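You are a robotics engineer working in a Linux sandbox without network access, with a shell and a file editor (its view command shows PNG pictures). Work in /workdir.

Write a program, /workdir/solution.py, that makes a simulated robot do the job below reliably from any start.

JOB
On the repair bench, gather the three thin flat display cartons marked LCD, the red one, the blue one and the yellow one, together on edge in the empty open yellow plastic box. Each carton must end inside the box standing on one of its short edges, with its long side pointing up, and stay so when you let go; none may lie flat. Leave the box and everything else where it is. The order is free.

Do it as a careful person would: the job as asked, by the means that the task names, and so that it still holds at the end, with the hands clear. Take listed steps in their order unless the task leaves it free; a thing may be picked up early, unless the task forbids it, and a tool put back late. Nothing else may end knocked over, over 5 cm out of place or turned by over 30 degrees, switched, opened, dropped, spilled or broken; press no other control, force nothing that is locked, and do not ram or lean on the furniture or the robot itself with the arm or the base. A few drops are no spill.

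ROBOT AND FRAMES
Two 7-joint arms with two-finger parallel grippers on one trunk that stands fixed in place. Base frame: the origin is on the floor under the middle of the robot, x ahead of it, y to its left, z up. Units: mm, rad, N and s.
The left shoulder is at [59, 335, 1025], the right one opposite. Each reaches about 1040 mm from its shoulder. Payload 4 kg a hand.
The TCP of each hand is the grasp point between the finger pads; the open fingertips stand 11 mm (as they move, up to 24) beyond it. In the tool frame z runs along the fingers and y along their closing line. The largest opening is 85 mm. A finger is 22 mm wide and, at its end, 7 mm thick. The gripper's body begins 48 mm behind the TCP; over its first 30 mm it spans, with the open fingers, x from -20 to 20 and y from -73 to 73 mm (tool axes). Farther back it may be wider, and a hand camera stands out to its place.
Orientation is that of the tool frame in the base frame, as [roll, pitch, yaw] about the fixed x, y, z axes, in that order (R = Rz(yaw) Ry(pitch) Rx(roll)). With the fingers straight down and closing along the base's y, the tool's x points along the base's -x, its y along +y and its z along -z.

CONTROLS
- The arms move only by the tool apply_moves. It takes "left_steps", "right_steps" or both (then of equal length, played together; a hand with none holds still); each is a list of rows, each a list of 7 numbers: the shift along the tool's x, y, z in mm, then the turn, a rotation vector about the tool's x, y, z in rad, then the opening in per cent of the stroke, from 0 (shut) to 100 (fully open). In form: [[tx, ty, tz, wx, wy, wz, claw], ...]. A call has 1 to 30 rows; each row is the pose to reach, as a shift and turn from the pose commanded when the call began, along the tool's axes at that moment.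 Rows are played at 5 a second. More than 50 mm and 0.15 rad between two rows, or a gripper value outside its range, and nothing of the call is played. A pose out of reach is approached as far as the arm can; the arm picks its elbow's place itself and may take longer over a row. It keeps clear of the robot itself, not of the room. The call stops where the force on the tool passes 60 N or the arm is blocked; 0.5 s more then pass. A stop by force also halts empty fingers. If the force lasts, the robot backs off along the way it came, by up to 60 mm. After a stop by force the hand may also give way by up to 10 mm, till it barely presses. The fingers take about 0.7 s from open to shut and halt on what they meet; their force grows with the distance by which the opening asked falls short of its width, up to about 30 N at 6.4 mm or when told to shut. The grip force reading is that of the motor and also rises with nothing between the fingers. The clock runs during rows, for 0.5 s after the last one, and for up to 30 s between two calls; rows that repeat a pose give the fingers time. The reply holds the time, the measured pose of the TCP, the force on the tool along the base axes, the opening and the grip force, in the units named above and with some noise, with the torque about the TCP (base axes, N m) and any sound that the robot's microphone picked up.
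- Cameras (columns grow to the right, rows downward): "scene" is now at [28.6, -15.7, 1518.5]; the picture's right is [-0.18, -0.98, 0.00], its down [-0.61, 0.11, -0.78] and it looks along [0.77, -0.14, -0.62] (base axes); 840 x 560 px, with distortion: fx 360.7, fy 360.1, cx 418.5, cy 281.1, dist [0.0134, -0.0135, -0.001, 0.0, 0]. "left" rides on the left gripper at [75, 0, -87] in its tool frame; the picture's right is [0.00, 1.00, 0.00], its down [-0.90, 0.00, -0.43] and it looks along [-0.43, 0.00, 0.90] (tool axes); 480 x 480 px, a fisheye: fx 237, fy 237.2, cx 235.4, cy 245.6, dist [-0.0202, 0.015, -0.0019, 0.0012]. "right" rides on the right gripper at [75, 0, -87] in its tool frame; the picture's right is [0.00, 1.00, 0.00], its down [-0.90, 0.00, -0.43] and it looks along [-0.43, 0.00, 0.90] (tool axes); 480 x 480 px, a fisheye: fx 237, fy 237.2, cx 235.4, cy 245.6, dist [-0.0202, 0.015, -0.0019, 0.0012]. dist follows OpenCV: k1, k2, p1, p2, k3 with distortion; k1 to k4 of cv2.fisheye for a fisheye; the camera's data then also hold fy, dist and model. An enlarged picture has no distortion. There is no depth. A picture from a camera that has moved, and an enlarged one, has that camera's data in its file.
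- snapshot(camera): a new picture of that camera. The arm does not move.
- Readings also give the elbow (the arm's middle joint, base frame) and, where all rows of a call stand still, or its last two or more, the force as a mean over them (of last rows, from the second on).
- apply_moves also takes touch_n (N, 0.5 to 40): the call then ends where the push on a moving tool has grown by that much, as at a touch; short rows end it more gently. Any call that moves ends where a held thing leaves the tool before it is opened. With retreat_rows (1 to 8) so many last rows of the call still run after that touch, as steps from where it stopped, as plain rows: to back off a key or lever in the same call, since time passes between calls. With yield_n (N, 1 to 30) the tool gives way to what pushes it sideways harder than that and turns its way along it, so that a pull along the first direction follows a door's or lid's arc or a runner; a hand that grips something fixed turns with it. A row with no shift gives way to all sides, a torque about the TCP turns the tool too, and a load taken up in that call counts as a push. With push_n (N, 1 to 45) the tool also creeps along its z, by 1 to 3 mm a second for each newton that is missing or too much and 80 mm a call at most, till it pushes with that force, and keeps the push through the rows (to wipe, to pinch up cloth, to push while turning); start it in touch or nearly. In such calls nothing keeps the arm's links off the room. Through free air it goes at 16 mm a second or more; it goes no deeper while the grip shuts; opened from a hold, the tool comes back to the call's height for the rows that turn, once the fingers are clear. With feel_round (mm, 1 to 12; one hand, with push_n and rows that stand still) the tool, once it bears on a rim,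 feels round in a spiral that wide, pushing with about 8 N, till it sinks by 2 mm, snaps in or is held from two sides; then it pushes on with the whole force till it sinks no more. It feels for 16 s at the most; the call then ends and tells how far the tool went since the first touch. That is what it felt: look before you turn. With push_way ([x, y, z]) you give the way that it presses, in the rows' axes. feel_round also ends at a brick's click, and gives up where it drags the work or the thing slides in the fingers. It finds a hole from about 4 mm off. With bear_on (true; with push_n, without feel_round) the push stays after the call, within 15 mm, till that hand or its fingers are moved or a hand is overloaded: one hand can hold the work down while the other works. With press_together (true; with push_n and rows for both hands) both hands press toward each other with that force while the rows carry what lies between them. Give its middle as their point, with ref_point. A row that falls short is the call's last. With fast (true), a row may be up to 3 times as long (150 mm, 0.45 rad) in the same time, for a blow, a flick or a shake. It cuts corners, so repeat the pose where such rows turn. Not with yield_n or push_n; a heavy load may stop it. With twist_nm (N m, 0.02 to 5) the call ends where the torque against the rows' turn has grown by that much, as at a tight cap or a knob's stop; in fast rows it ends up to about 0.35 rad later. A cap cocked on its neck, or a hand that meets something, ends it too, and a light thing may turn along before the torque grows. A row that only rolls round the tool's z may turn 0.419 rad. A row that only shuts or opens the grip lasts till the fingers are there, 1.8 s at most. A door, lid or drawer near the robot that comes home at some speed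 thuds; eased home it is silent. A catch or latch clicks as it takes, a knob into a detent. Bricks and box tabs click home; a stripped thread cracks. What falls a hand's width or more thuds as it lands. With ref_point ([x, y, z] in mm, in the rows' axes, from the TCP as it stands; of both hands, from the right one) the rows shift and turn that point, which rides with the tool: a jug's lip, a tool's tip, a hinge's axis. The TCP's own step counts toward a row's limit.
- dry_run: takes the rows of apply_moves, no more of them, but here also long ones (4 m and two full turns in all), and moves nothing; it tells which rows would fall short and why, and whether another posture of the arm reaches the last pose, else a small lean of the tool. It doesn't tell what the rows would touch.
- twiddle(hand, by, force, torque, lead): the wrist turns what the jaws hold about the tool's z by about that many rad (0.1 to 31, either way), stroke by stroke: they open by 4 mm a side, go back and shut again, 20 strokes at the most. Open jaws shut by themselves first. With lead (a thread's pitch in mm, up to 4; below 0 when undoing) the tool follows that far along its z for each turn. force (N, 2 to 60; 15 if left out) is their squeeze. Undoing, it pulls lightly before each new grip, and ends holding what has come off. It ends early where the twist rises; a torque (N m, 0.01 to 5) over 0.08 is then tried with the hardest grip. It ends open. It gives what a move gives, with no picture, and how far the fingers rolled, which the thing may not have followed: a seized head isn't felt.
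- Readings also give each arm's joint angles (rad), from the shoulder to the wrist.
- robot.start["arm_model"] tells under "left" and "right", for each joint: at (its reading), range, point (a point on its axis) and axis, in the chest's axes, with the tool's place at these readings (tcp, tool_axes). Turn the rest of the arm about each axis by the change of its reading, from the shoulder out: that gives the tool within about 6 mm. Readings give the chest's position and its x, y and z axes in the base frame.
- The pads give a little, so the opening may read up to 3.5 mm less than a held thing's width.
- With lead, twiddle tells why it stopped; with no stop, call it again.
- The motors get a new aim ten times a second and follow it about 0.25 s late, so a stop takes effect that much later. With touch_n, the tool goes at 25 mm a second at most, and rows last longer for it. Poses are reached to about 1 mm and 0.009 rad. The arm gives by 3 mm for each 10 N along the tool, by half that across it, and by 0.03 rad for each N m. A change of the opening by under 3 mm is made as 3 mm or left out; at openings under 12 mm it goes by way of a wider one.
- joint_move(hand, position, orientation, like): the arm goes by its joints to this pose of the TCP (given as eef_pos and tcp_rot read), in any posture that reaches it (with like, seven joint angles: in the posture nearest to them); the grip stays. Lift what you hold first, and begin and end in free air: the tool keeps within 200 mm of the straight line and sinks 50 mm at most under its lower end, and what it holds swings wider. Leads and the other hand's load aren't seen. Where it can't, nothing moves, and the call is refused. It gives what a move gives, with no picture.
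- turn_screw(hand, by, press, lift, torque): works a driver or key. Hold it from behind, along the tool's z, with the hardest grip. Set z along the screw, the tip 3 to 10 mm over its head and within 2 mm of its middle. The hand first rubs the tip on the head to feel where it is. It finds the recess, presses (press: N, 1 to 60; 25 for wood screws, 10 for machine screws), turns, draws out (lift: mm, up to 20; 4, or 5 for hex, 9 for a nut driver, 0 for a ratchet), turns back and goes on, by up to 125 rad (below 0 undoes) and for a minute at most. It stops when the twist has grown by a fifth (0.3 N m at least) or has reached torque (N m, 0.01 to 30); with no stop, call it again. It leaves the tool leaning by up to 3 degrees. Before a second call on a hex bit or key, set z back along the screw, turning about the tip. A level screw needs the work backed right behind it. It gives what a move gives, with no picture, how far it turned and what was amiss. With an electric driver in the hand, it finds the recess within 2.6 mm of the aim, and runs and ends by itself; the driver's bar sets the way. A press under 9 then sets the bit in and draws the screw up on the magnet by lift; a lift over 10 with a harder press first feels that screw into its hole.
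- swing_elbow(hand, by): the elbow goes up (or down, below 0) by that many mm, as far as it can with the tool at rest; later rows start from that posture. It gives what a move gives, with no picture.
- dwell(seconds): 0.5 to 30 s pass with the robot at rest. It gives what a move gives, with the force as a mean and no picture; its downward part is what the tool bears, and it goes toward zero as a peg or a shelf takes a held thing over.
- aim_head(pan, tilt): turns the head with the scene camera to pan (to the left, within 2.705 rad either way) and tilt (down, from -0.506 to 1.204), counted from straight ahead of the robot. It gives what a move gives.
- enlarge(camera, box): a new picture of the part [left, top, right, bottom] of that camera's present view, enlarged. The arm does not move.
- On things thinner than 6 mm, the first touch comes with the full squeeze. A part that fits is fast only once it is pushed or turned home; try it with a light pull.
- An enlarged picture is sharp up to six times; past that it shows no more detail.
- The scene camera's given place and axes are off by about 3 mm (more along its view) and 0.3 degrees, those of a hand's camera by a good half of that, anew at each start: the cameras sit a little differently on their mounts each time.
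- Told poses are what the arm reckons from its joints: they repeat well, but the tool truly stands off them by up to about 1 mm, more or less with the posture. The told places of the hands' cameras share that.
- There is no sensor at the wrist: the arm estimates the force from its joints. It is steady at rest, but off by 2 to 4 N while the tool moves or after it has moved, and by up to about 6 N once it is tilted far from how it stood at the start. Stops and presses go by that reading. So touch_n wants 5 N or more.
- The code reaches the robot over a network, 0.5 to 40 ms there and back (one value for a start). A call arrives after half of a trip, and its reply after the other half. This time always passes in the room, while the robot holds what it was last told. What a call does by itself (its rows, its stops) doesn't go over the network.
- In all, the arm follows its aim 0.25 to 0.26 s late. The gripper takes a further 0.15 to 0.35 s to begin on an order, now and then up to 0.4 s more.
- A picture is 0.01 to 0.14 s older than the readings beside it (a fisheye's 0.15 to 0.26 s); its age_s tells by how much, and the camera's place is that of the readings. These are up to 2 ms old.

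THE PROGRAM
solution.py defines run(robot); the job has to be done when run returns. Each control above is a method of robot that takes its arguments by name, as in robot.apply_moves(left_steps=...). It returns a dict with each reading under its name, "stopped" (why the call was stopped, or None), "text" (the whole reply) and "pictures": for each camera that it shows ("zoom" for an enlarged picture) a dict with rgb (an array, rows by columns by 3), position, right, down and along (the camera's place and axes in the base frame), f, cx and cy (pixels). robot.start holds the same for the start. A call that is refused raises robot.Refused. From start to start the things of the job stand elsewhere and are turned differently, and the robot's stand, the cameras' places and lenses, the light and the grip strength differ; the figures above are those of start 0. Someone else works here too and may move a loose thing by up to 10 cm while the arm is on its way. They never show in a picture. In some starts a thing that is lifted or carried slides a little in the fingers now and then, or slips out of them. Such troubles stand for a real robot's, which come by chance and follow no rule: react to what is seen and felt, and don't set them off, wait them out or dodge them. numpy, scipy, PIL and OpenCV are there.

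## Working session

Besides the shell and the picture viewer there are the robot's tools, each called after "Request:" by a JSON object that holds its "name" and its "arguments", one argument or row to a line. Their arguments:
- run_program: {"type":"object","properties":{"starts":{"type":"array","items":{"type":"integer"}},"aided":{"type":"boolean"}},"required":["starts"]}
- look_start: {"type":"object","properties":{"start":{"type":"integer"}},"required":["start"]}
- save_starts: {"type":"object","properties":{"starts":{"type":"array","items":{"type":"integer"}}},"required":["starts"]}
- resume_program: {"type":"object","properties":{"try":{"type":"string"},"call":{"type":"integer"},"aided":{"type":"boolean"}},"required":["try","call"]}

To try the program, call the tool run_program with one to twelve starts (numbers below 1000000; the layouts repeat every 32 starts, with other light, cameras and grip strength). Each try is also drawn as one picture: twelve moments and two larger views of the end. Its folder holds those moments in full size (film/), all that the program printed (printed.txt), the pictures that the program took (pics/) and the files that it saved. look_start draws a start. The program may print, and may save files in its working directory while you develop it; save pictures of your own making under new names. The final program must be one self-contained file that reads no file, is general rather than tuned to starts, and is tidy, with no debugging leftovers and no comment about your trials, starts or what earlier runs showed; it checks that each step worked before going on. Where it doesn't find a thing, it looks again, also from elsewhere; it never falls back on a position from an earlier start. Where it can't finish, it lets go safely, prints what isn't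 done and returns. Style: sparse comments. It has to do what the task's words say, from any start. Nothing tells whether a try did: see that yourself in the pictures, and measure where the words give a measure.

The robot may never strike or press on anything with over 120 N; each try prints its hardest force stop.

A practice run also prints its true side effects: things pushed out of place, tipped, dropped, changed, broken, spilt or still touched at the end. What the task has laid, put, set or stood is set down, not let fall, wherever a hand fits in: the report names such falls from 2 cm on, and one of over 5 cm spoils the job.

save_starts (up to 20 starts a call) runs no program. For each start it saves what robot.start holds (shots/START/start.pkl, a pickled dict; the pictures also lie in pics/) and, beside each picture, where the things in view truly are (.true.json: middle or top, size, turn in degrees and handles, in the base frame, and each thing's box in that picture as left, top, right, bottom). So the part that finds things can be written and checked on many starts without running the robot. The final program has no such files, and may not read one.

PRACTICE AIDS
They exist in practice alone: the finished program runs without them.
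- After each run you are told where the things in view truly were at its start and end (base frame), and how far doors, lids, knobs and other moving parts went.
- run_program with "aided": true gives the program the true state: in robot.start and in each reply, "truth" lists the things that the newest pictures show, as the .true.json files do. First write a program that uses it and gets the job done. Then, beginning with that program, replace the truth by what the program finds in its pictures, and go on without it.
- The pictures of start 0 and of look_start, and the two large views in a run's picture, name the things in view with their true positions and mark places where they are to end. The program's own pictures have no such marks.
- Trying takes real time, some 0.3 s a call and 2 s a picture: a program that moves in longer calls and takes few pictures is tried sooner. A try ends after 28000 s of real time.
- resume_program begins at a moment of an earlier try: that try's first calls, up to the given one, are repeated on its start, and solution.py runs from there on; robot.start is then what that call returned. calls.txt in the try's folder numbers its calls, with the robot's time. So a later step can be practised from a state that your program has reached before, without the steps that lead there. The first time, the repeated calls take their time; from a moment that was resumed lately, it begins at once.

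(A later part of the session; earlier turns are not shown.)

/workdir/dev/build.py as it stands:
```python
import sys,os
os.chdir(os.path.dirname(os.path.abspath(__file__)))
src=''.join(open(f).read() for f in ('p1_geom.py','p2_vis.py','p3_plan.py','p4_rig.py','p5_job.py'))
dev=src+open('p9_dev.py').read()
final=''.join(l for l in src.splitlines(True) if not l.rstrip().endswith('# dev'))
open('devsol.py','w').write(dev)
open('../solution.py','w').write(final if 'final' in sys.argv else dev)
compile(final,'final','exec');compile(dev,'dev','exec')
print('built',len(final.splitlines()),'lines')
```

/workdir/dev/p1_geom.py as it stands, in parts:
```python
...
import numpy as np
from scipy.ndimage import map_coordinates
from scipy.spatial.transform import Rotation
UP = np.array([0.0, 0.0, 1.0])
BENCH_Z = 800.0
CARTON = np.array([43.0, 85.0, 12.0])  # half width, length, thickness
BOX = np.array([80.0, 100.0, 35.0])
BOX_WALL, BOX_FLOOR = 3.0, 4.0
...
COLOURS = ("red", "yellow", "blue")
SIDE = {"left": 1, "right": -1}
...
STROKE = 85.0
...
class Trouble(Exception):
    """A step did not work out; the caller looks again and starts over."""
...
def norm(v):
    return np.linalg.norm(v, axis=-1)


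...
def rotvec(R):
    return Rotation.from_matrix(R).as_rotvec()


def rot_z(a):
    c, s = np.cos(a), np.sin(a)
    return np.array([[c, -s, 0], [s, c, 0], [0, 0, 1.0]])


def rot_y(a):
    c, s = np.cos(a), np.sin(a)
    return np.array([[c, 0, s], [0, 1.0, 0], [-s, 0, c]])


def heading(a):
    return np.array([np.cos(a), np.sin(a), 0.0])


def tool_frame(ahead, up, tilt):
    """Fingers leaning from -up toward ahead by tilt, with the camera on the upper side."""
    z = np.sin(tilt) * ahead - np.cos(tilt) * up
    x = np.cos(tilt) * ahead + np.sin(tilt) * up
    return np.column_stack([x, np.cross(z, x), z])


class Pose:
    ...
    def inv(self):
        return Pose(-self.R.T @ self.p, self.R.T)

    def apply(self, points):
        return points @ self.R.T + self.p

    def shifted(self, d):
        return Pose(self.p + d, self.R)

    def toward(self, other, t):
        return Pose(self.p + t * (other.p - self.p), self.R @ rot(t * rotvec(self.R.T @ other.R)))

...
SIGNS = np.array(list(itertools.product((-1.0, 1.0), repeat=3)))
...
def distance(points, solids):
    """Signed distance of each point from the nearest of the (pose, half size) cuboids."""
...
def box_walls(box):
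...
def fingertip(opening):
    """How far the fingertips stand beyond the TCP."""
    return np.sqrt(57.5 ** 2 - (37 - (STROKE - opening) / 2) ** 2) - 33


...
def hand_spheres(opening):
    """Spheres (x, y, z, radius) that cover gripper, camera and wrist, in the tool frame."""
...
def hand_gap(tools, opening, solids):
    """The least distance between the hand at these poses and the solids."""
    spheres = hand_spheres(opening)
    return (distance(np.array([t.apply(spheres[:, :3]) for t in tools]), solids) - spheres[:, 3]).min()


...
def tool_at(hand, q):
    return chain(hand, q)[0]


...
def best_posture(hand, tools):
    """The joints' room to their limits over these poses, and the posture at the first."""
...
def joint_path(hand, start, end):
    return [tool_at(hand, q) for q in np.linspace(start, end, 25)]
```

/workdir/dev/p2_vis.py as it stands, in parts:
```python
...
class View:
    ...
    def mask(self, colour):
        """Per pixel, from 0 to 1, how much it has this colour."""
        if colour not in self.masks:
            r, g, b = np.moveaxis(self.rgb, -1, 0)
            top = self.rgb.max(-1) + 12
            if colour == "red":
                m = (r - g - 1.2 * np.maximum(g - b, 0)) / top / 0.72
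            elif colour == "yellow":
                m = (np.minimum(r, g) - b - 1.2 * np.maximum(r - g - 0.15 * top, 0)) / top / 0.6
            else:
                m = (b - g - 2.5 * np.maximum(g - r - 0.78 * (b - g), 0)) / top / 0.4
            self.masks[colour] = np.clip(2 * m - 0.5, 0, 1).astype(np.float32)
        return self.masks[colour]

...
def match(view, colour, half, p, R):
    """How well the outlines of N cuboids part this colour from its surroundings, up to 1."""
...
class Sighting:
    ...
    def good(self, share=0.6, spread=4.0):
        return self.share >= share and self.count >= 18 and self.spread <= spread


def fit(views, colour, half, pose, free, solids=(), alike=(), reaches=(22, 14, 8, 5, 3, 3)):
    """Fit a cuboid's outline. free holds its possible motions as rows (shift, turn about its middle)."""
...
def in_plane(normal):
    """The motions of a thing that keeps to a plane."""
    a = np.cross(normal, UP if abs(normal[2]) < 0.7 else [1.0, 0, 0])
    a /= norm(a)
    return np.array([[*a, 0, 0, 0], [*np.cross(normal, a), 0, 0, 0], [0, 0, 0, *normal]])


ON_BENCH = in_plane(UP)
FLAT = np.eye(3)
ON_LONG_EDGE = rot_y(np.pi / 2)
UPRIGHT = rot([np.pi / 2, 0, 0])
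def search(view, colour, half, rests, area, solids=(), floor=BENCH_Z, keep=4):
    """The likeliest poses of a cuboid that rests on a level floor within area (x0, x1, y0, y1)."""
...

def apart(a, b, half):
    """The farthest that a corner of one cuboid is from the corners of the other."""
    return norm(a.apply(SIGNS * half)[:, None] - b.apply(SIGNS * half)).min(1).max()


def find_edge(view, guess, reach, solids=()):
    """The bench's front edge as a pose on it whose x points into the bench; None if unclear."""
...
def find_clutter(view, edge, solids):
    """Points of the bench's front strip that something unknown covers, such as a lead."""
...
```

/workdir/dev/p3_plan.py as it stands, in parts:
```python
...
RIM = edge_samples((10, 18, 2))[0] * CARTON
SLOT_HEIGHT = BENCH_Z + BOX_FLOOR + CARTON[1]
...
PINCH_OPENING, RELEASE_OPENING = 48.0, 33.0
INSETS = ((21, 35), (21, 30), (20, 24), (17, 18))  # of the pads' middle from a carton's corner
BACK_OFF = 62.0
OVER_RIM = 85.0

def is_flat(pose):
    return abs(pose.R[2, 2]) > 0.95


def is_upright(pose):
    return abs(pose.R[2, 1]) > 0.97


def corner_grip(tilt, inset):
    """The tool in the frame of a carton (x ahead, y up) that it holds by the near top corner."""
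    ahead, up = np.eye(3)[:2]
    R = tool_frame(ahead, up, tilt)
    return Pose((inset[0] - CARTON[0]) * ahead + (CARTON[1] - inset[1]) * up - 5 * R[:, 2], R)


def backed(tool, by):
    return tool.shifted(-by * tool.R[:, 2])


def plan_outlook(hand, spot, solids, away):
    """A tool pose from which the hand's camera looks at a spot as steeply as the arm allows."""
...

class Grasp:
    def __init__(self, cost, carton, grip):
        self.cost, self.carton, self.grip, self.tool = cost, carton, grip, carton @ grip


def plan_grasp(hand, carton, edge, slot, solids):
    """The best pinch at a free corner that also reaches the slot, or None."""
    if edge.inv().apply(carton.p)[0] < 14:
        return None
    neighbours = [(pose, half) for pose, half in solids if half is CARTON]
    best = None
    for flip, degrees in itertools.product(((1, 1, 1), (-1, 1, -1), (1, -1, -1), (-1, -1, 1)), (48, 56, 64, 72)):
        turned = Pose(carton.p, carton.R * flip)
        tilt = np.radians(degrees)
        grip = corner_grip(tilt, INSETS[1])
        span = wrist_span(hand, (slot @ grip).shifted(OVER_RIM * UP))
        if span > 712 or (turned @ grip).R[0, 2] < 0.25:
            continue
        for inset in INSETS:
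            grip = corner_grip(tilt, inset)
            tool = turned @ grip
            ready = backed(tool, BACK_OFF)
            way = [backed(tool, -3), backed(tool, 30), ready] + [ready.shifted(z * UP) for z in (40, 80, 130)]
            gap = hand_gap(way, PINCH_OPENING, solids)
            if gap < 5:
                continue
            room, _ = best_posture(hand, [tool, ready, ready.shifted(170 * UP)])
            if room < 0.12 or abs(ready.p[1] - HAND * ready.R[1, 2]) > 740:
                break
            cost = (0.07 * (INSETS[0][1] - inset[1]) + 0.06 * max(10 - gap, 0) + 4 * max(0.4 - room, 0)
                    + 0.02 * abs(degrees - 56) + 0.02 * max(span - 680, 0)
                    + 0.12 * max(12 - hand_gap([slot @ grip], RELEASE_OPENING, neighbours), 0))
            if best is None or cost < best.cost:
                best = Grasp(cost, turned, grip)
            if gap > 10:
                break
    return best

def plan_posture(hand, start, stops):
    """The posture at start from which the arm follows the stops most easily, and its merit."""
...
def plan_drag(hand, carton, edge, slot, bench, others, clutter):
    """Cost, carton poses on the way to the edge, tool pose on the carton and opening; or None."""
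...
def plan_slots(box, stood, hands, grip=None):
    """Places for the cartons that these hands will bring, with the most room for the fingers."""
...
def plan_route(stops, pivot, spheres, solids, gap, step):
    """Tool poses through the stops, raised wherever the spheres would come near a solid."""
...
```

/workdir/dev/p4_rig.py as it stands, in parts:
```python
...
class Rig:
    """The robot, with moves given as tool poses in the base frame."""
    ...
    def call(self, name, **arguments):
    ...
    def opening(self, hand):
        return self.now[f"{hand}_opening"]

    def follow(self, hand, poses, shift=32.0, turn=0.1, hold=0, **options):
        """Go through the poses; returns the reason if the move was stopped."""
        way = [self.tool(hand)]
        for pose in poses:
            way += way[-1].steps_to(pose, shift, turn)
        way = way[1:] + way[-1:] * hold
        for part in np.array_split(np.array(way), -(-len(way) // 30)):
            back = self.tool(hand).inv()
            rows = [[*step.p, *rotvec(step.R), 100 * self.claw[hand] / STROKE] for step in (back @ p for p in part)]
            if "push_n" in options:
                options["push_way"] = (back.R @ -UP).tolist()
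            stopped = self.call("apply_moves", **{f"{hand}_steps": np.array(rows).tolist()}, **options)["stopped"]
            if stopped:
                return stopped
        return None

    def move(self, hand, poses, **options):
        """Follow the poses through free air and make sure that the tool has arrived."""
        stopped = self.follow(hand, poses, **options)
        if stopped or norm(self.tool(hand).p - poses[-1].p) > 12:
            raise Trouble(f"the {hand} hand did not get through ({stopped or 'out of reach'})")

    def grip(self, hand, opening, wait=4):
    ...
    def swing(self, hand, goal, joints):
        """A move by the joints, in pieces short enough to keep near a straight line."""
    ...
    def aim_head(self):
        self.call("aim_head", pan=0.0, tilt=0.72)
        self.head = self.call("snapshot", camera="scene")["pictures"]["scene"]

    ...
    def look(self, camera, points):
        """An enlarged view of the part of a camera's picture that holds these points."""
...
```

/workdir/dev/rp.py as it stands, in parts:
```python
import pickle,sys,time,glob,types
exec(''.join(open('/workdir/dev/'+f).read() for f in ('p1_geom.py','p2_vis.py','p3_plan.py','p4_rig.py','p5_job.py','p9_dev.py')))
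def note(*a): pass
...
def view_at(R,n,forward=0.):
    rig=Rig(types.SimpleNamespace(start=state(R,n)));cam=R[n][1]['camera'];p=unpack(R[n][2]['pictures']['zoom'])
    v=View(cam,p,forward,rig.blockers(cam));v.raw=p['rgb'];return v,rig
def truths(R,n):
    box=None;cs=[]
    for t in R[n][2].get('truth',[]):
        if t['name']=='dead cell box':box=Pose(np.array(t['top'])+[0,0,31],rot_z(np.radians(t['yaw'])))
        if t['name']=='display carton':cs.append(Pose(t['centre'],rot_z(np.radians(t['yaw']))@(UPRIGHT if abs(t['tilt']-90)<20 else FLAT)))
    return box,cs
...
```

View /tmp/a.png

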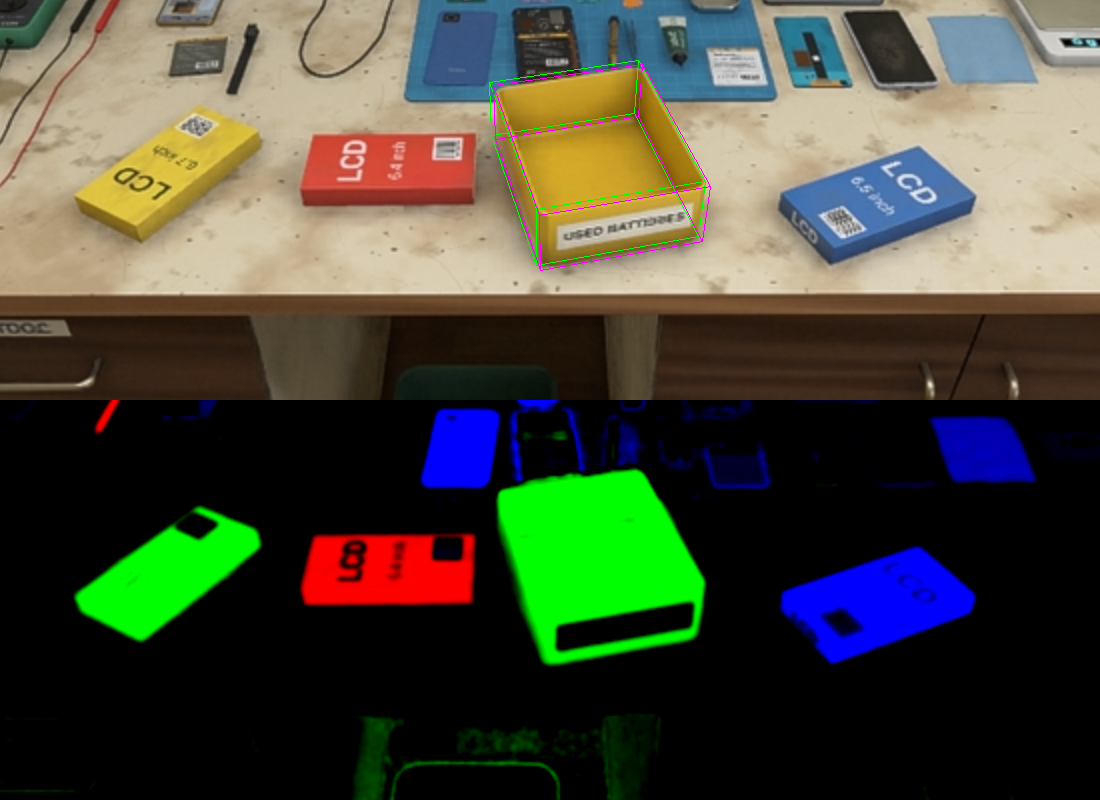

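```bash
cd /workdir/dev; cat > ed.py <<'E'
def sub(f,a,b,n=1):
    s=open(f).read();assert s.count(a)>=1,(f,a);open(f,'w').write(s.replace(a,b) if n==0 else s.replace(a,b,n))
def between(f,a,b,new):
    s=open(f).read();i=s.index(a);j=s.index(b,i) if b else len(s);open(f,'w').write(s[:i]+new+s[j:])
E
python3 - <<'E'
from ed import *
sub('p1_geom.py','from scipy.ndimage import map_coordinates','from scipy.ndimage import binary_erosion, binary_fill_holes, map_coordinates')
sub('p2_vis.py',"""            self.masks[colour] = np.clip(2 * m - 0.5, 0, 1).astype(np.float32)
""","""            m = np.clip(2 * m - 0.5, 0, 1).astype(np.float32)
            m[binary_erosion(binary_fill_holes(m > 0.4), iterations=2)] = 1  # print and labels
            self.masks[colour] = m
""")
sub('p2_vis.py','''def apart(a, b, half):''','''def best_fit(views, colour, half, guesses, free, solids, alike, share):
    """Of the fits from these guesses, the one that explains outline and area best; or None."""
    def merit(s):
        return s.share + np.mean([match(view, colour, half, s.pose.p[None], s.pose.R[None])[0] for view in views])

    found = [fit(views, colour, half, guess, free, solids, alike) for guess in guesses]
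    return max((s for s in found if s.good(share, 8.0)), key=merit, default=None)


def apart(a, b, half):''')
sub('p4_rig.py','''        stopped = self.follow(hand, poses, **options)
        if stopped or norm(self.tool(hand).p - poses[-1].p) > 12:''','''        stopped = self.follow(hand, poses, **options)
        if not stopped and norm(self.tool(hand).p - poses[-1].p) > 4:
            stopped = self.follow(hand, poses[-1:], **options)
        if stopped or norm(self.tool(hand).p - poses[-1].p) > 8:''')
# planning
sub('p3_plan.py',"BACK_OFF = 62.0\n","")
sub('p3_plan.py','''class Grasp:
    def __init__(self, cost, carton, grip):
        self.cost, self.carton, self.grip, self.tool = cost, carton, grip, carton @ grip
''','''def grip_depth(grip):
    """How far the hand has to go back for its fingers to be well clear of the carton."""
    return 14 + fingertip(PINCH_OPENING) + (grip.p - CARTON * [-1, 1, 0]) @ grip.R[:, 2]


class Grasp:
    def __init__(self, cost, carton, grip):
        self.cost, self.carton, self.grip = cost, carton, grip
''')
sub('p3_plan.py',"ready = backed(tool, BACK_OFF)","ready = backed(tool, grip_depth(grip))")
sub('p3_plan.py',"4 * max(0.4 - room, 0)","5 * max(0.28 - room, 0)")
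E
cat > p5_job.py <<'E'


# ---------------------------------------------------------------- the job

def rest_pose(hand):
    """Out of the head camera's way, with the hand's camera looking across the bench."""
    return Pose([520, 540 * SIDE[hand], 1090], tool_frame(heading(-0.6 * SIDE[hand]), UP, 1.35))


def corners(pose, half, margin=0.0):
    return pose.apply(SIGNS * (half + margin))


def other(hand):
    return "left" if hand == "right" else "right"


class Job:
    def __init__(self, robot):
        self.rig = Rig(robot)
        self.edge = self.box = None
        self.box_measured = False
        self.clutter = np.zeros((0, 3))
        self.cartons = {}
        self.load = None
        self.tries = dict.fromkeys(COLOURS, 0)

    # ---- what is known of the bench

    def bench(self):
        return [] if self.edge is None else [(self.edge @ Pose([400, 0, -100], FLAT), np.array([400.0, 760, 100]))]

    def things(self, but=None):
        cartons = [(pose, CARTON) for colour, pose in self.cartons.items() if colour != but]
        return cartons + ([] if self.box is None else box_walls(self.box) if self.in_box(but) else [(self.box, BOX)])

    def screens(self, colour):
        """The solids that may hide a carton, and those that it can't be told from."""
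        cartons = [(pose, CARTON) for name, pose in self.cartons.items() if name != colour]
        return (cartons, [(self.box, BOX)]) if colour == "yellow" else (cartons + box_walls(self.box), [])

    def box_screens(self):
        cartons = {colour: (pose, CARTON) for colour, pose in self.cartons.items()}
        yellow = [cartons.pop("yellow")] if "yellow" in cartons else []
        return list(cartons.values()), yellow

    def in_box(self, colour):
        if colour not in self.cartons:
            return False
        points = corners(self.cartons[colour], CARTON)
        foot = points[np.argsort(points[:, 2])[:4]].mean(0)
        return distance(foot, [(self.box, BOX)]) < 0

    def done(self, colour):
        return self.in_box(colour) and is_upright(self.cartons[colour])

    def hand_for(self, colour):
        return "left" if self.cartons[colour].p[1] > np.clip(self.box.p[1], -100, 100) else "right"

    def next_slot(self, colour, hand, grip=None):
        later = [self.hand_for(c) if c in self.cartons else other(hand)
                 for c in COLOURS if c != colour and not self.in_box(c)]
        stood = [pose for c, pose in self.cartons.items() if c != colour and self.in_box(c)]
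        return plan_slots(self.box, stood, [hand] + later, grip)[0]

    def beside(self, hand, slot):
        """A pose on the bench next to the box, for a carton on its way to the slot."""
        spot = slot.shifted([max(self.edge.p[0] + 95 - slot.p[0], 0), 0, -BOX_FLOOR])
        while distance(spot.apply(RIM), [(self.box, BOX)]).min() < 45:
            spot = spot.shifted([0, 10 * SIDE[hand], 0])
        return spot

    def way_to_box(self, hand, carton, slot):
        """Up, then well in over the bench, then upright beside the box."""
        end = self.beside(hand, slot).shifted(14 * UP)
        inward = max(95 - self.edge.inv().apply(carton.p)[0], 0) * self.edge.R[:, 0]
        return [carton.shifted(12 * UP), Pose(carton.p + inward + 40 * UP, carton.toward(end, 0.25).R), end]

    # ---- looking

    def find_carton(self, view, colour):
        area = (self.edge.p[0] - 20, self.edge.p[0] + 400, -720, 720)
        guesses = search(view, colour, CARTON, (FLAT, ON_LONG_EDGE, UPRIGHT), area, [(self.box, BOX)])
        sighting = best_fit([view], colour, CARTON, guesses, ON_BENCH, *self.screens(colour), 0.66)
        return sighting.pose if sighting and distance(sighting.pose.p, [(self.box, BOX)]) > 5 else None

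    def find_box(self, view):
        if self.box is not None and self.check_box([view], 22):
            return True
        guesses = search(view, "yellow", BOX, [FLAT], (self.edge.p[0], self.edge.p[0] + 400, -500, 500))
        sighting = best_fit([view], "yellow", BOX, guesses, ON_BENCH, *self.box_screens(), 0.6)
        if sighting:
            self.box, self.box_measured = sighting.pose, False
        return sighting is not None

    def check_box(self, views, slack):
        """Whether the box is seen near its known place, which is corrected if off by over slack."""
        sighting = fit(views, "yellow", BOX, self.box, ON_BENCH, *self.box_screens())
        note("box", [v.name for v in views], sighting)  # dev
        if sighting.good(0.65, 5.0) and apart(sighting.pose, self.box, BOX) > slack:
            self.box = sighting.pose
        return sighting.good(0.65, 8.0)

    def outlooks(self):
        """Views of the bench's front strip: from the head, then from the hands."""
        x = 720 if self.edge is None else self.edge.p[0]
        yield self.rig.look("scene", corners(Pose([x + 100, 0, BENCH_Z + 30], FLAT), np.array([230, 640, 60])))
        for hand, y in (("left", 100), ("right", -150), ("left", 400), ("right", -400)):
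            spot = Pose([x + 130, y, BENCH_Z], FLAT)
            self.travel(hand, plan_outlook(hand, spot.p, self.things(), 430))
            yield self.rig.look(hand, corners(spot, np.array([220, 260, 0])))
            self.park(hand)

    def check_stood(self):
        """Keep the cartons in the box that still stand as they were left; forget the rest."""
        stood = [colour for colour in self.cartons if self.done(colour)]
        self.cartons = {colour: self.cartons[colour] for colour in stood}
        if stood:
            room = corners(self.box.shifted(55 * UP), np.array([90, 110, 100]))
            views = [self.rig.look(camera, room) for camera in ("scene", "left", "right")]
        for colour in stood:
            sighting = fit(views, colour, CARTON, self.cartons[colour], ON_BENCH, *self.screens(colour))
            note("stood", colour, sighting)  # dev
            if not sighting.good(0.6, 8.0):
                del self.cartons[colour]
            elif apart(sighting.pose, self.cartons[colour], CARTON) > 9:
                self.cartons[colour] = sighting.pose

    def survey(self):
        """Find the edge, the box and the cartons."""
        for hand in SIDE:
            self.park(hand)
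        self.check_stood()
        box_seen = False
        for view in self.outlooks():
            self.edge = self.edge or find_edge(view, Pose([720, 0, BENCH_Z], FLAT), 160)
            box_seen = box_seen or (self.edge is not None and self.find_box(view))
            if self.box is None:
                continue
            for colour in COLOURS:
                pose = None if colour in self.cartons else self.find_carton(view, colour)
                if pose is not None:
                    self.cartons[colour] = pose
            if view.name == "scene":
                self.clutter = find_clutter(view, self.edge, self.things())
            if len(self.cartons) == len(COLOURS):
                break
        note("survey", self)  # dev
        if self.box is None:
            raise Trouble("the box is not to be seen")

    def refit(self, view, colour):
        sighting = fit([view], colour, CARTON, self.cartons[colour], ON_BENCH, *self.screens(colour))
        note("refit", view.name, colour, sighting)  # dev
        return sighting

    def inspect_box(self, hand):
        self.travel(hand, plan_outlook(hand, self.box.p, self.things(), 310))
        view = self.rig.look(hand, corners(self.box, BOX, 40))
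        guesses = [self.box] + [self.box @ Pose([x, y, 0], rot_z(np.pi / 2)) for x in (-20, 20) for y in (-20, 20)]
        sighting = best_fit([view], "yellow", BOX, guesses, ON_BENCH, *self.box_screens(), 0.6)
        note("inspect box", sighting)  # dev
        if sighting and sighting.good(0.6, 3.0):
            self.box, self.box_measured = sighting.pose, True

    def inspect(self, hand, colour):
        """Measure a carton, its neighbours and the edge in front of it from close by."""
        for attempt in range(4):
            carton = self.cartons[colour]
            foot = self.edge.apply(self.edge.inv().apply(carton.p) * [0, 1, 0])
            self.travel(hand, plan_outlook(hand, 0.6 * carton.p + 0.4 * foot, self.things(), 300 + 25 * attempt))
            view = self.rig.look(hand, np.vstack([corners(carton, CARTON, 70), foot - [40, 0, 0]]))
            sighting = self.refit(view, colour)
            if not sighting.good():
                pose = self.find_carton(view, colour)
                if pose is None:
                    raise Trouble(f"the {colour} carton is no longer where it was")
                self.cartons[colour] = pose
                continue
            self.cartons[colour] = sighting.pose
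            self.rig.forward[hand] += 0.5 * sighting.forward
            for name in self.cartons:
                if name != colour and not self.in_box(name):
                    neighbour = self.refit(view, name)
                    if neighbour.good(0.7, 3.2):
                        self.cartons[name] = neighbour.pose
            self.check_box([view], 12)
            edge = find_edge(view, self.edge, 22, self.things())
            note("edge", None if edge is None else edge.p[0] + edge.R[0, 1] * carton.p[1])  # dev
            if edge is not None:
                self.edge = edge
                return
        raise Trouble(f"the {colour} carton and the bench's edge are not clear to see")

    def still_there(self, hand, colour, within):
        """Whether a carton lies where it was last seen, as far as the hand's camera can tell."""
        carton = self.cartons[colour]
        sighting = self.refit(self.rig.look(hand, corners(carton, CARTON, 15)), colour)
        return sighting.good(0.5, 10.0) and apart(sighting.pose, carton, CARTON) < within

    def measure_grip(self, hand, colour, grip):
        """Where the tool now is on the held carton, which may have slid; None if that is unclear."""
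        tool = self.rig.tool(hand)
        guess = tool @ grip.inv()
        views = [self.rig.look(camera, corners(guess, CARTON, 25)) for camera in (hand, other(hand), "scene")]
        free, screens = in_plane(tool.R[:, 1]), self.screens(colour)
        sighting = fit(views, colour, CARTON, guess, free, *screens)
        if not sighting.good(0.7, 5.0):
            slid = [tool @ Pose([x, 0, z], rot_y(turn)) @ grip.inv() for x, z, turn in
                    itertools.product(range(-24, 25, 8), range(-8, 33, 8), np.arange(-0.6, 0.61, 0.06))]
            p, R = np.array([pose.p for pose in slid]), np.array([pose.R for pose in slid])
            score = sum(match(view, colour, CARTON, p, R) for view in views)
            sighting = best_fit(views, colour, CARTON, [guess] + [slid[i] for i in np.argsort(-score)[:4]], free, *screens, 0.55)
        note("held", colour, sighting, sighting and ((sighting.pose.inv() @ tool).p, np.degrees(np.arccos(-(sighting.pose.inv() @ tool).R[1, 2]))))  # dev
        return sighting and sighting.pose.inv() @ tool

    # ---- moving the empty hand

    def reach(self, hand, goal):
        """Go to a pose near by, passing over whatever is in the way."""
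        way = plan_route([self.rig.tool(hand), goal], np.zeros(3), hand_spheres(STROKE), self.things(), 22.0, 30.0)
        self.rig.move(hand, way + [goal], shift=45.0, turn=0.12)

    def travel(self, hand, goal, joints=None):
        """Go to a pose in free air by the joints, with the arm raised as far as the way needs."""
        rig = self.rig
        if norm(rig.tool(hand).p - goal.p) < 3 and norm(rotvec(rig.tool(hand).R.T @ goal.R)) < 0.05:
            return
        start, joints = rig.joints(hand), best_posture(hand, [goal])[1] if joints is None else joints
        solids = self.things() + self.bench()
        wanted = min(60.0, hand_gap([tool_at(hand, start), goal], STROKE, solids) - 4)
        for lift in np.arange(0, 0.7, 0.1):
            middle = (start + joints) / 2 - lift * np.eye(7)[1]
            if hand_gap(joint_path(hand, start, middle) + joint_path(hand, middle, joints), STROKE, solids) > wanted:
                break
        note("travel", lift, wanted) if lift > 0.25 else 0  # dev
        if lift > 0:
            rig.swing(hand, tool_at(hand, middle), middle)
        rig.swing(hand, goal, joints)
        rig.call("dwell", seconds=0.5)

    def park(self, hand):
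        self.travel(hand, rest_pose(hand))

    # ---- handling a carton

    def drag(self, hand, colour, plan):
        """Press on a carton with both fingertips and draw it along."""
        rig = self.rig
        _, path, press, rig.claw[hand] = plan
        first = path[0] @ press
        self.reach(hand, first.shifted(60 * UP))
        rig.move(hand, [first.shifted(16 * UP)], shift=15.0, hold=2)
        if self.still_there(hand, colour, 9):
            rig.follow(hand, [first.shifted(-7 * UP)], shift=3.0, touch_n=5.0)
            rig.call("dwell", seconds=0.5)
            sunk = rig.tool(hand).p[2] - first.p[2]
            if abs(sunk) < 5 and self.still_there(hand, colour, 9):
                rig.follow(hand, [(pose @ press).shifted(sunk * UP) for pose in path], shift=9.0, push_n=10.0)
                self.cartons[colour] = min(path, key=lambda pose: norm((pose @ press).p - rig.tool(hand).p))
        rig.follow(hand, [rig.tool(hand).shifted(z * UP) for z in (10, 22, 70)])

    def pinch(self, hand, colour, grasp, slot):
        """Take hold of a corner; returns the tool's pose on the carton, or None if it didn't work."""
        rig = self.rig
        tool = (grasp.carton @ grasp.grip).shifted(0.7 * UP)
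        ready = backed(tool, grip_depth(grasp.grip))
        stops = self.way_to_box(hand, grasp.carton, slot) + [slot.shifted(OVER_RIM * UP), slot]
        merit, joints = plan_posture(hand, ready.shifted(170 * UP), [ready, tool] + [s @ grasp.grip for s in stops])
        note("posture", merit, grasp.grip.p, np.degrees(np.arccos(-grasp.grip.R[1, 2])))  # dev
        self.travel(hand, ready.shifted(170 * UP), joints)
        rig.claw[hand] = PINCH_OPENING
        for height in (60, 0):
            rig.move(hand, [ready.shifted(height * UP)], shift=25.0, hold=2)
            if not self.still_there(hand, colour, 13):
                break
        else:
            rig.follow(hand, [tool], shift=6.0, touch_n=8.0)
            if norm(rig.tool(hand).p - tool.p) < 4:
                rig.grip(hand, 0.0, 6)
                grip = self.measure_grip(hand, colour, grasp.grip) if rig.holds(hand) else None
                if grip and min(pad_inset(grip)) > 10 and apart(tool @ grip.inv(), grasp.carton, CARTON) < 15:
                    return grip
                rig.grip(hand, PINCH_OPENING, 6)
            rig.move(hand, [ready], shift=15.0)
        rig.move(hand, [ready.shifted(170 * UP)])
        return None

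    def carry(self, stops, gap):
        """Bring the held carton through these poses, clear of everything, and see how it then sits."""
        rig, load = self.rig, self.load
        held = load.grip.inv()
        spheres = np.vstack([hand_spheres(24.0), np.column_stack([held.apply(RIM), np.zeros(len(RIM))])])
        tools = [rig.tool(load.hand)] + [stop @ load.grip for stop in stops]
        way = plan_route(tools, held.p, spheres, self.things(load.colour) + self.bench(), gap, 16.0)
        stopped = rig.follow(load.hand, way, shift=24.0, turn=0.08, hold=2)
        if stopped or not rig.holds(load.hand):
            raise Trouble(f"the {load.colour} carton did not get through ({stopped})")
        load.grip = self.measure_grip(load.hand, load.colour, load.grip) or load.grip

    def land(self, place):
        """Lower the held carton till it bears on the floor at this place; False if it meets something before."""
        rig, load = self.rig, self.load
        tool = place @ load.grip

        def height():
            return rig.tool(load.hand).p[2] - tool.p[2]

        for attempt in range(2):
            if height() > 22 and rig.holds(load.hand):
                rig.follow(load.hand, [tool.shifted(12 * UP)], shift=5.0, touch_n=7.0 + 3 * attempt)
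        if height() < 22:
            for depth in (9, 18):
                if rig.holds(load.hand) and (rig.follow(load.hand, [tool.shifted(-depth * UP)], shift=1.5, touch_n=5.0)
                                             or height() > 3 - depth):
                    break
        note("land", height())  # dev
        if not rig.holds(load.hand):
            raise Trouble(f"the {load.colour} carton has slipped out")
        return height() < 22

    def release(self, place):
        rig, load = self.rig, self.load
        rig.grip(load.hand, RELEASE_OPENING, 7)
        self.cartons[load.colour], self.load = place, None
        tool = rig.tool(load.hand)
        rig.move(load.hand, [backed(tool, grip_depth(load.grip) + 10)], shift=8.0)
        rig.move(load.hand, [backed(tool, 115).shifted(45 * UP)])

    def regrip(self, spot):
        """Stand the carton on the bench for a moment and take a deeper hold."""
        rig, load = self.rig, self.load
        if distance(spot.apply(RIM), self.things(load.colour)).min() < 10:
            return
        rig.follow(load.hand, [spot.shifted(14 * UP) @ load.grip], shift=15.0, turn=0.05)
        if self.land(spot):
            rig.grip(load.hand, RELEASE_OPENING, 7)
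            load.grip = corner_grip(np.radians(60), INSETS[0])
            rig.follow(load.hand, [spot @ load.grip], shift=5.0, turn=0.04)
            rig.grip(load.hand, 0.0, 6)

    def set_down(self, slot):
        rig, load = self.rig, self.load
        hand, colour = load.hand, load.colour
        stops = self.way_to_box(hand, self.cartons[colour], slot)
        self.carry(stops, 14.0)
        if min(pad_inset(load.grip)) < 12:
            self.regrip(self.beside(hand, slot))
        for attempt in range(3):
            self.cartons[colour] = rig.tool(hand) @ load.grip.inv()
            views = [rig.look(camera, corners(self.box, BOX, 30)) for camera in (hand, other(hand), "scene")]
            self.check_box(views, 0 if attempt or not self.box_measured else 9)
            del self.cartons[colour]
            slot = self.next_slot(colour, hand, load.grip)
            above = slot.shifted(OVER_RIM * UP)
            self.carry([above], 12.0)
            rig.follow(hand, [above @ load.grip], shift=10.0, turn=0.04)
            if self.land(slot):
                self.release(slot)
                return
            self.carry([above], 12.0)
        raise Trouble(f"the {colour} carton does not go into the box")

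    def stow(self, colour):
        hand = self.hand_for(colour)
        if not self.box_measured:
            self.inspect_box(hand)
        for attempt in range(7):
            self.inspect(hand, colour)
            carton, others = self.cartons[colour], self.things(colour)
            slot = self.next_slot(colour, hand)
            grasp = plan_grasp(hand, carton, self.edge, slot, self.bench() + others)
            note("grasp", None if grasp is None else grasp.cost)  # dev
            if is_flat(carton) and (grasp is None or grasp.cost > 0.7 + 0.3 * attempt):
                plan = plan_drag(hand, carton, self.edge, slot, self.bench(), others, self.clutter)
                note("drag", None if plan is None else (plan[0], plan[1][-1].p - carton.p, rotvec(plan[1][-1].R @ carton.R.T)[2], len(plan[1]), plan[3]))  # dev
                if plan is not None and (grasp is None or plan[0] < grasp.cost - 0.1):
                    self.drag(hand, colour, plan)
                    continue
            if grasp is None:
                break
            grip = self.pinch(hand, colour, grasp, slot)
            if grip is not None:
                self.load = Load(hand, colour, grip)
                self.cartons[colour] = self.rig.tool(hand) @ grip.inv()
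                self.set_down(slot)
                return
        raise Trouble(f"no way was found to take hold of the {colour} carton")

    def let_go(self):
        """After trouble: stand a carton that is still held on the bench, and get the hands clear."""
        rig, load = self.rig, self.load
        if load is not None and rig.holds(load.hand):
            spot = self.beside(load.hand, Pose([*self.box.p[:2], SLOT_HEIGHT], UPRIGHT))
            while distance(spot.apply(RIM), self.things(load.colour)).min() < 15:
                spot = spot.shifted([0, 15 * SIDE[load.hand], 0])
            self.carry([spot.shifted(16 * UP)], 14.0)
            self.land(spot)
            self.release(spot)
        elif load is not None:
            self.cartons.pop(load.colour, None)
            self.load = None
        for hand in SIDE:
            tool = rig.tool(hand)
            if tool.p[2] < 1040:
                rig.follow(hand, [backed(tool, 70), backed(tool, 70).shifted((1040 - tool.p[2]) * UP)], shift=20.0)


class Load:
    """A carton in a hand; grip is the tool's pose in the carton's frame."""

    def __init__(self, hand, colour, grip):
        self.hand, self.colour, self.grip = hand, colour, grip


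def run(robot):
    job = Job(robot)
    job.rig.aim_head()
    for attempt in range(12):
        try:
            job.let_go()
            job.survey()
            todo = [colour for colour in job.cartons if not job.done(colour) and job.tries[colour] < 4]
            if not todo:
                break
            colour = min(todo, key=lambda c: (job.tries[c], norm(job.cartons[c].p - job.box.p)))
            job.tries[colour] += 1
            job.stow(colour)
        except Trouble as why:
            note("TROUBLE", why)  # dev
            print(f"Looking again: {why}."[:200])
    left = [colour for colour in COLOURS if not job.done(colour)]
    print(f"Not standing in the box: {', '.join(left)}." if left else "All three cartons stand in the box.")
E
python3 - <<'E'
from ed import *
sub('p4_rig.py','''    def follow(self''','''    def holds(self, hand):
        return self.claw[hand] == 0 and 18 < self.opening(hand) < 27

    def follow(self''')
sub('p3_plan.py','''def grip_depth(grip):''','''def pad_inset(grip):
    return (CARTON - np.abs(backed(grip, -5).p))[:2]


def grip_depth(grip):''')
sub('p3_plan.py',"if edge.inv().apply(carton.p)[0] < 14:","if is_flat(carton) and edge.inv().apply(carton.p)[0] < 12:")
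E
python3 build.py; python3 - <<'E'
exec(open('/workdir/dev/rp.py').read())
for s in range(1,9):
    R=load(f'009_start{s}');n=next(i for i,r in enumerate(R) if r[0]=='enlarge');v,_=view_at(R,n);box,cs=truths(R,n)
    g=search(v,'yellow',BOX,[FLAT],(650,1089,-500,500));S=[fit([v],'yellow',BOX,p,ON_BENCH) for p in g]
    print(s,[(round(apart(x.pose,box,BOX)),round(x.share,2),round(match(v,'yellow',BOX,x.pose.p[None],x.pose.R[None])[0],2)) for x in S])
E
```

```text
built 1317 lines
1 [(4, 0.92, np.float64(0.95)), (4, 0.92, np.float64(0.95)), (4, 0.92, np.float64(0.95)), (58, 0.43, np.float64(0.53))]
2 [(16, 0.95, np.float64(0.99)), (16, 0.95, np.float64(0.99)), (16, 0.95, np.float64(0.99)), (41, 0.53, np.float64(0.56))]
3 [(3, 0.77, np.float64(0.84)), (3, 0.77, np.float64(0.84)), (56, 0.52, np.float64(0.56)), (56, 0.53, np.float64(0.56))]
4 [(8, 0.79, np.float64(0.8)), (8, 0.74, np.float64(0.79)), (8, 0.79, np.float64(0.8)), (61, 0.53, np.float64(0.57))]
5 [(5, 0.9, np.float64(1.0)), (5, 0.89, np.float64(1.0)), (5, 0.9, np.float64(1.0)), (56, 0.52, np.float64(0.57))]
6 [(3, 0.95, np.float64(0.96)), (3, 0.95, np.float64(0.96)), (58, 0.55, np.float64(0.68)), (3, 0.95, np.float64(0.96))]
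7 [(9, 0.95, np.float64(0.89)), (9, 0.95, np.float64(0.89)), (9, 0.95, np.float64(0.89)), (56, 0.52, np.float64(0.56))]
8 [(1, 0.9, np.float64(0.93)), (1, 0.9, np.float64(0.93)), (56, 0.52, np.float64(0.66)), (1, 0.9, np.float64(0.93))]
```

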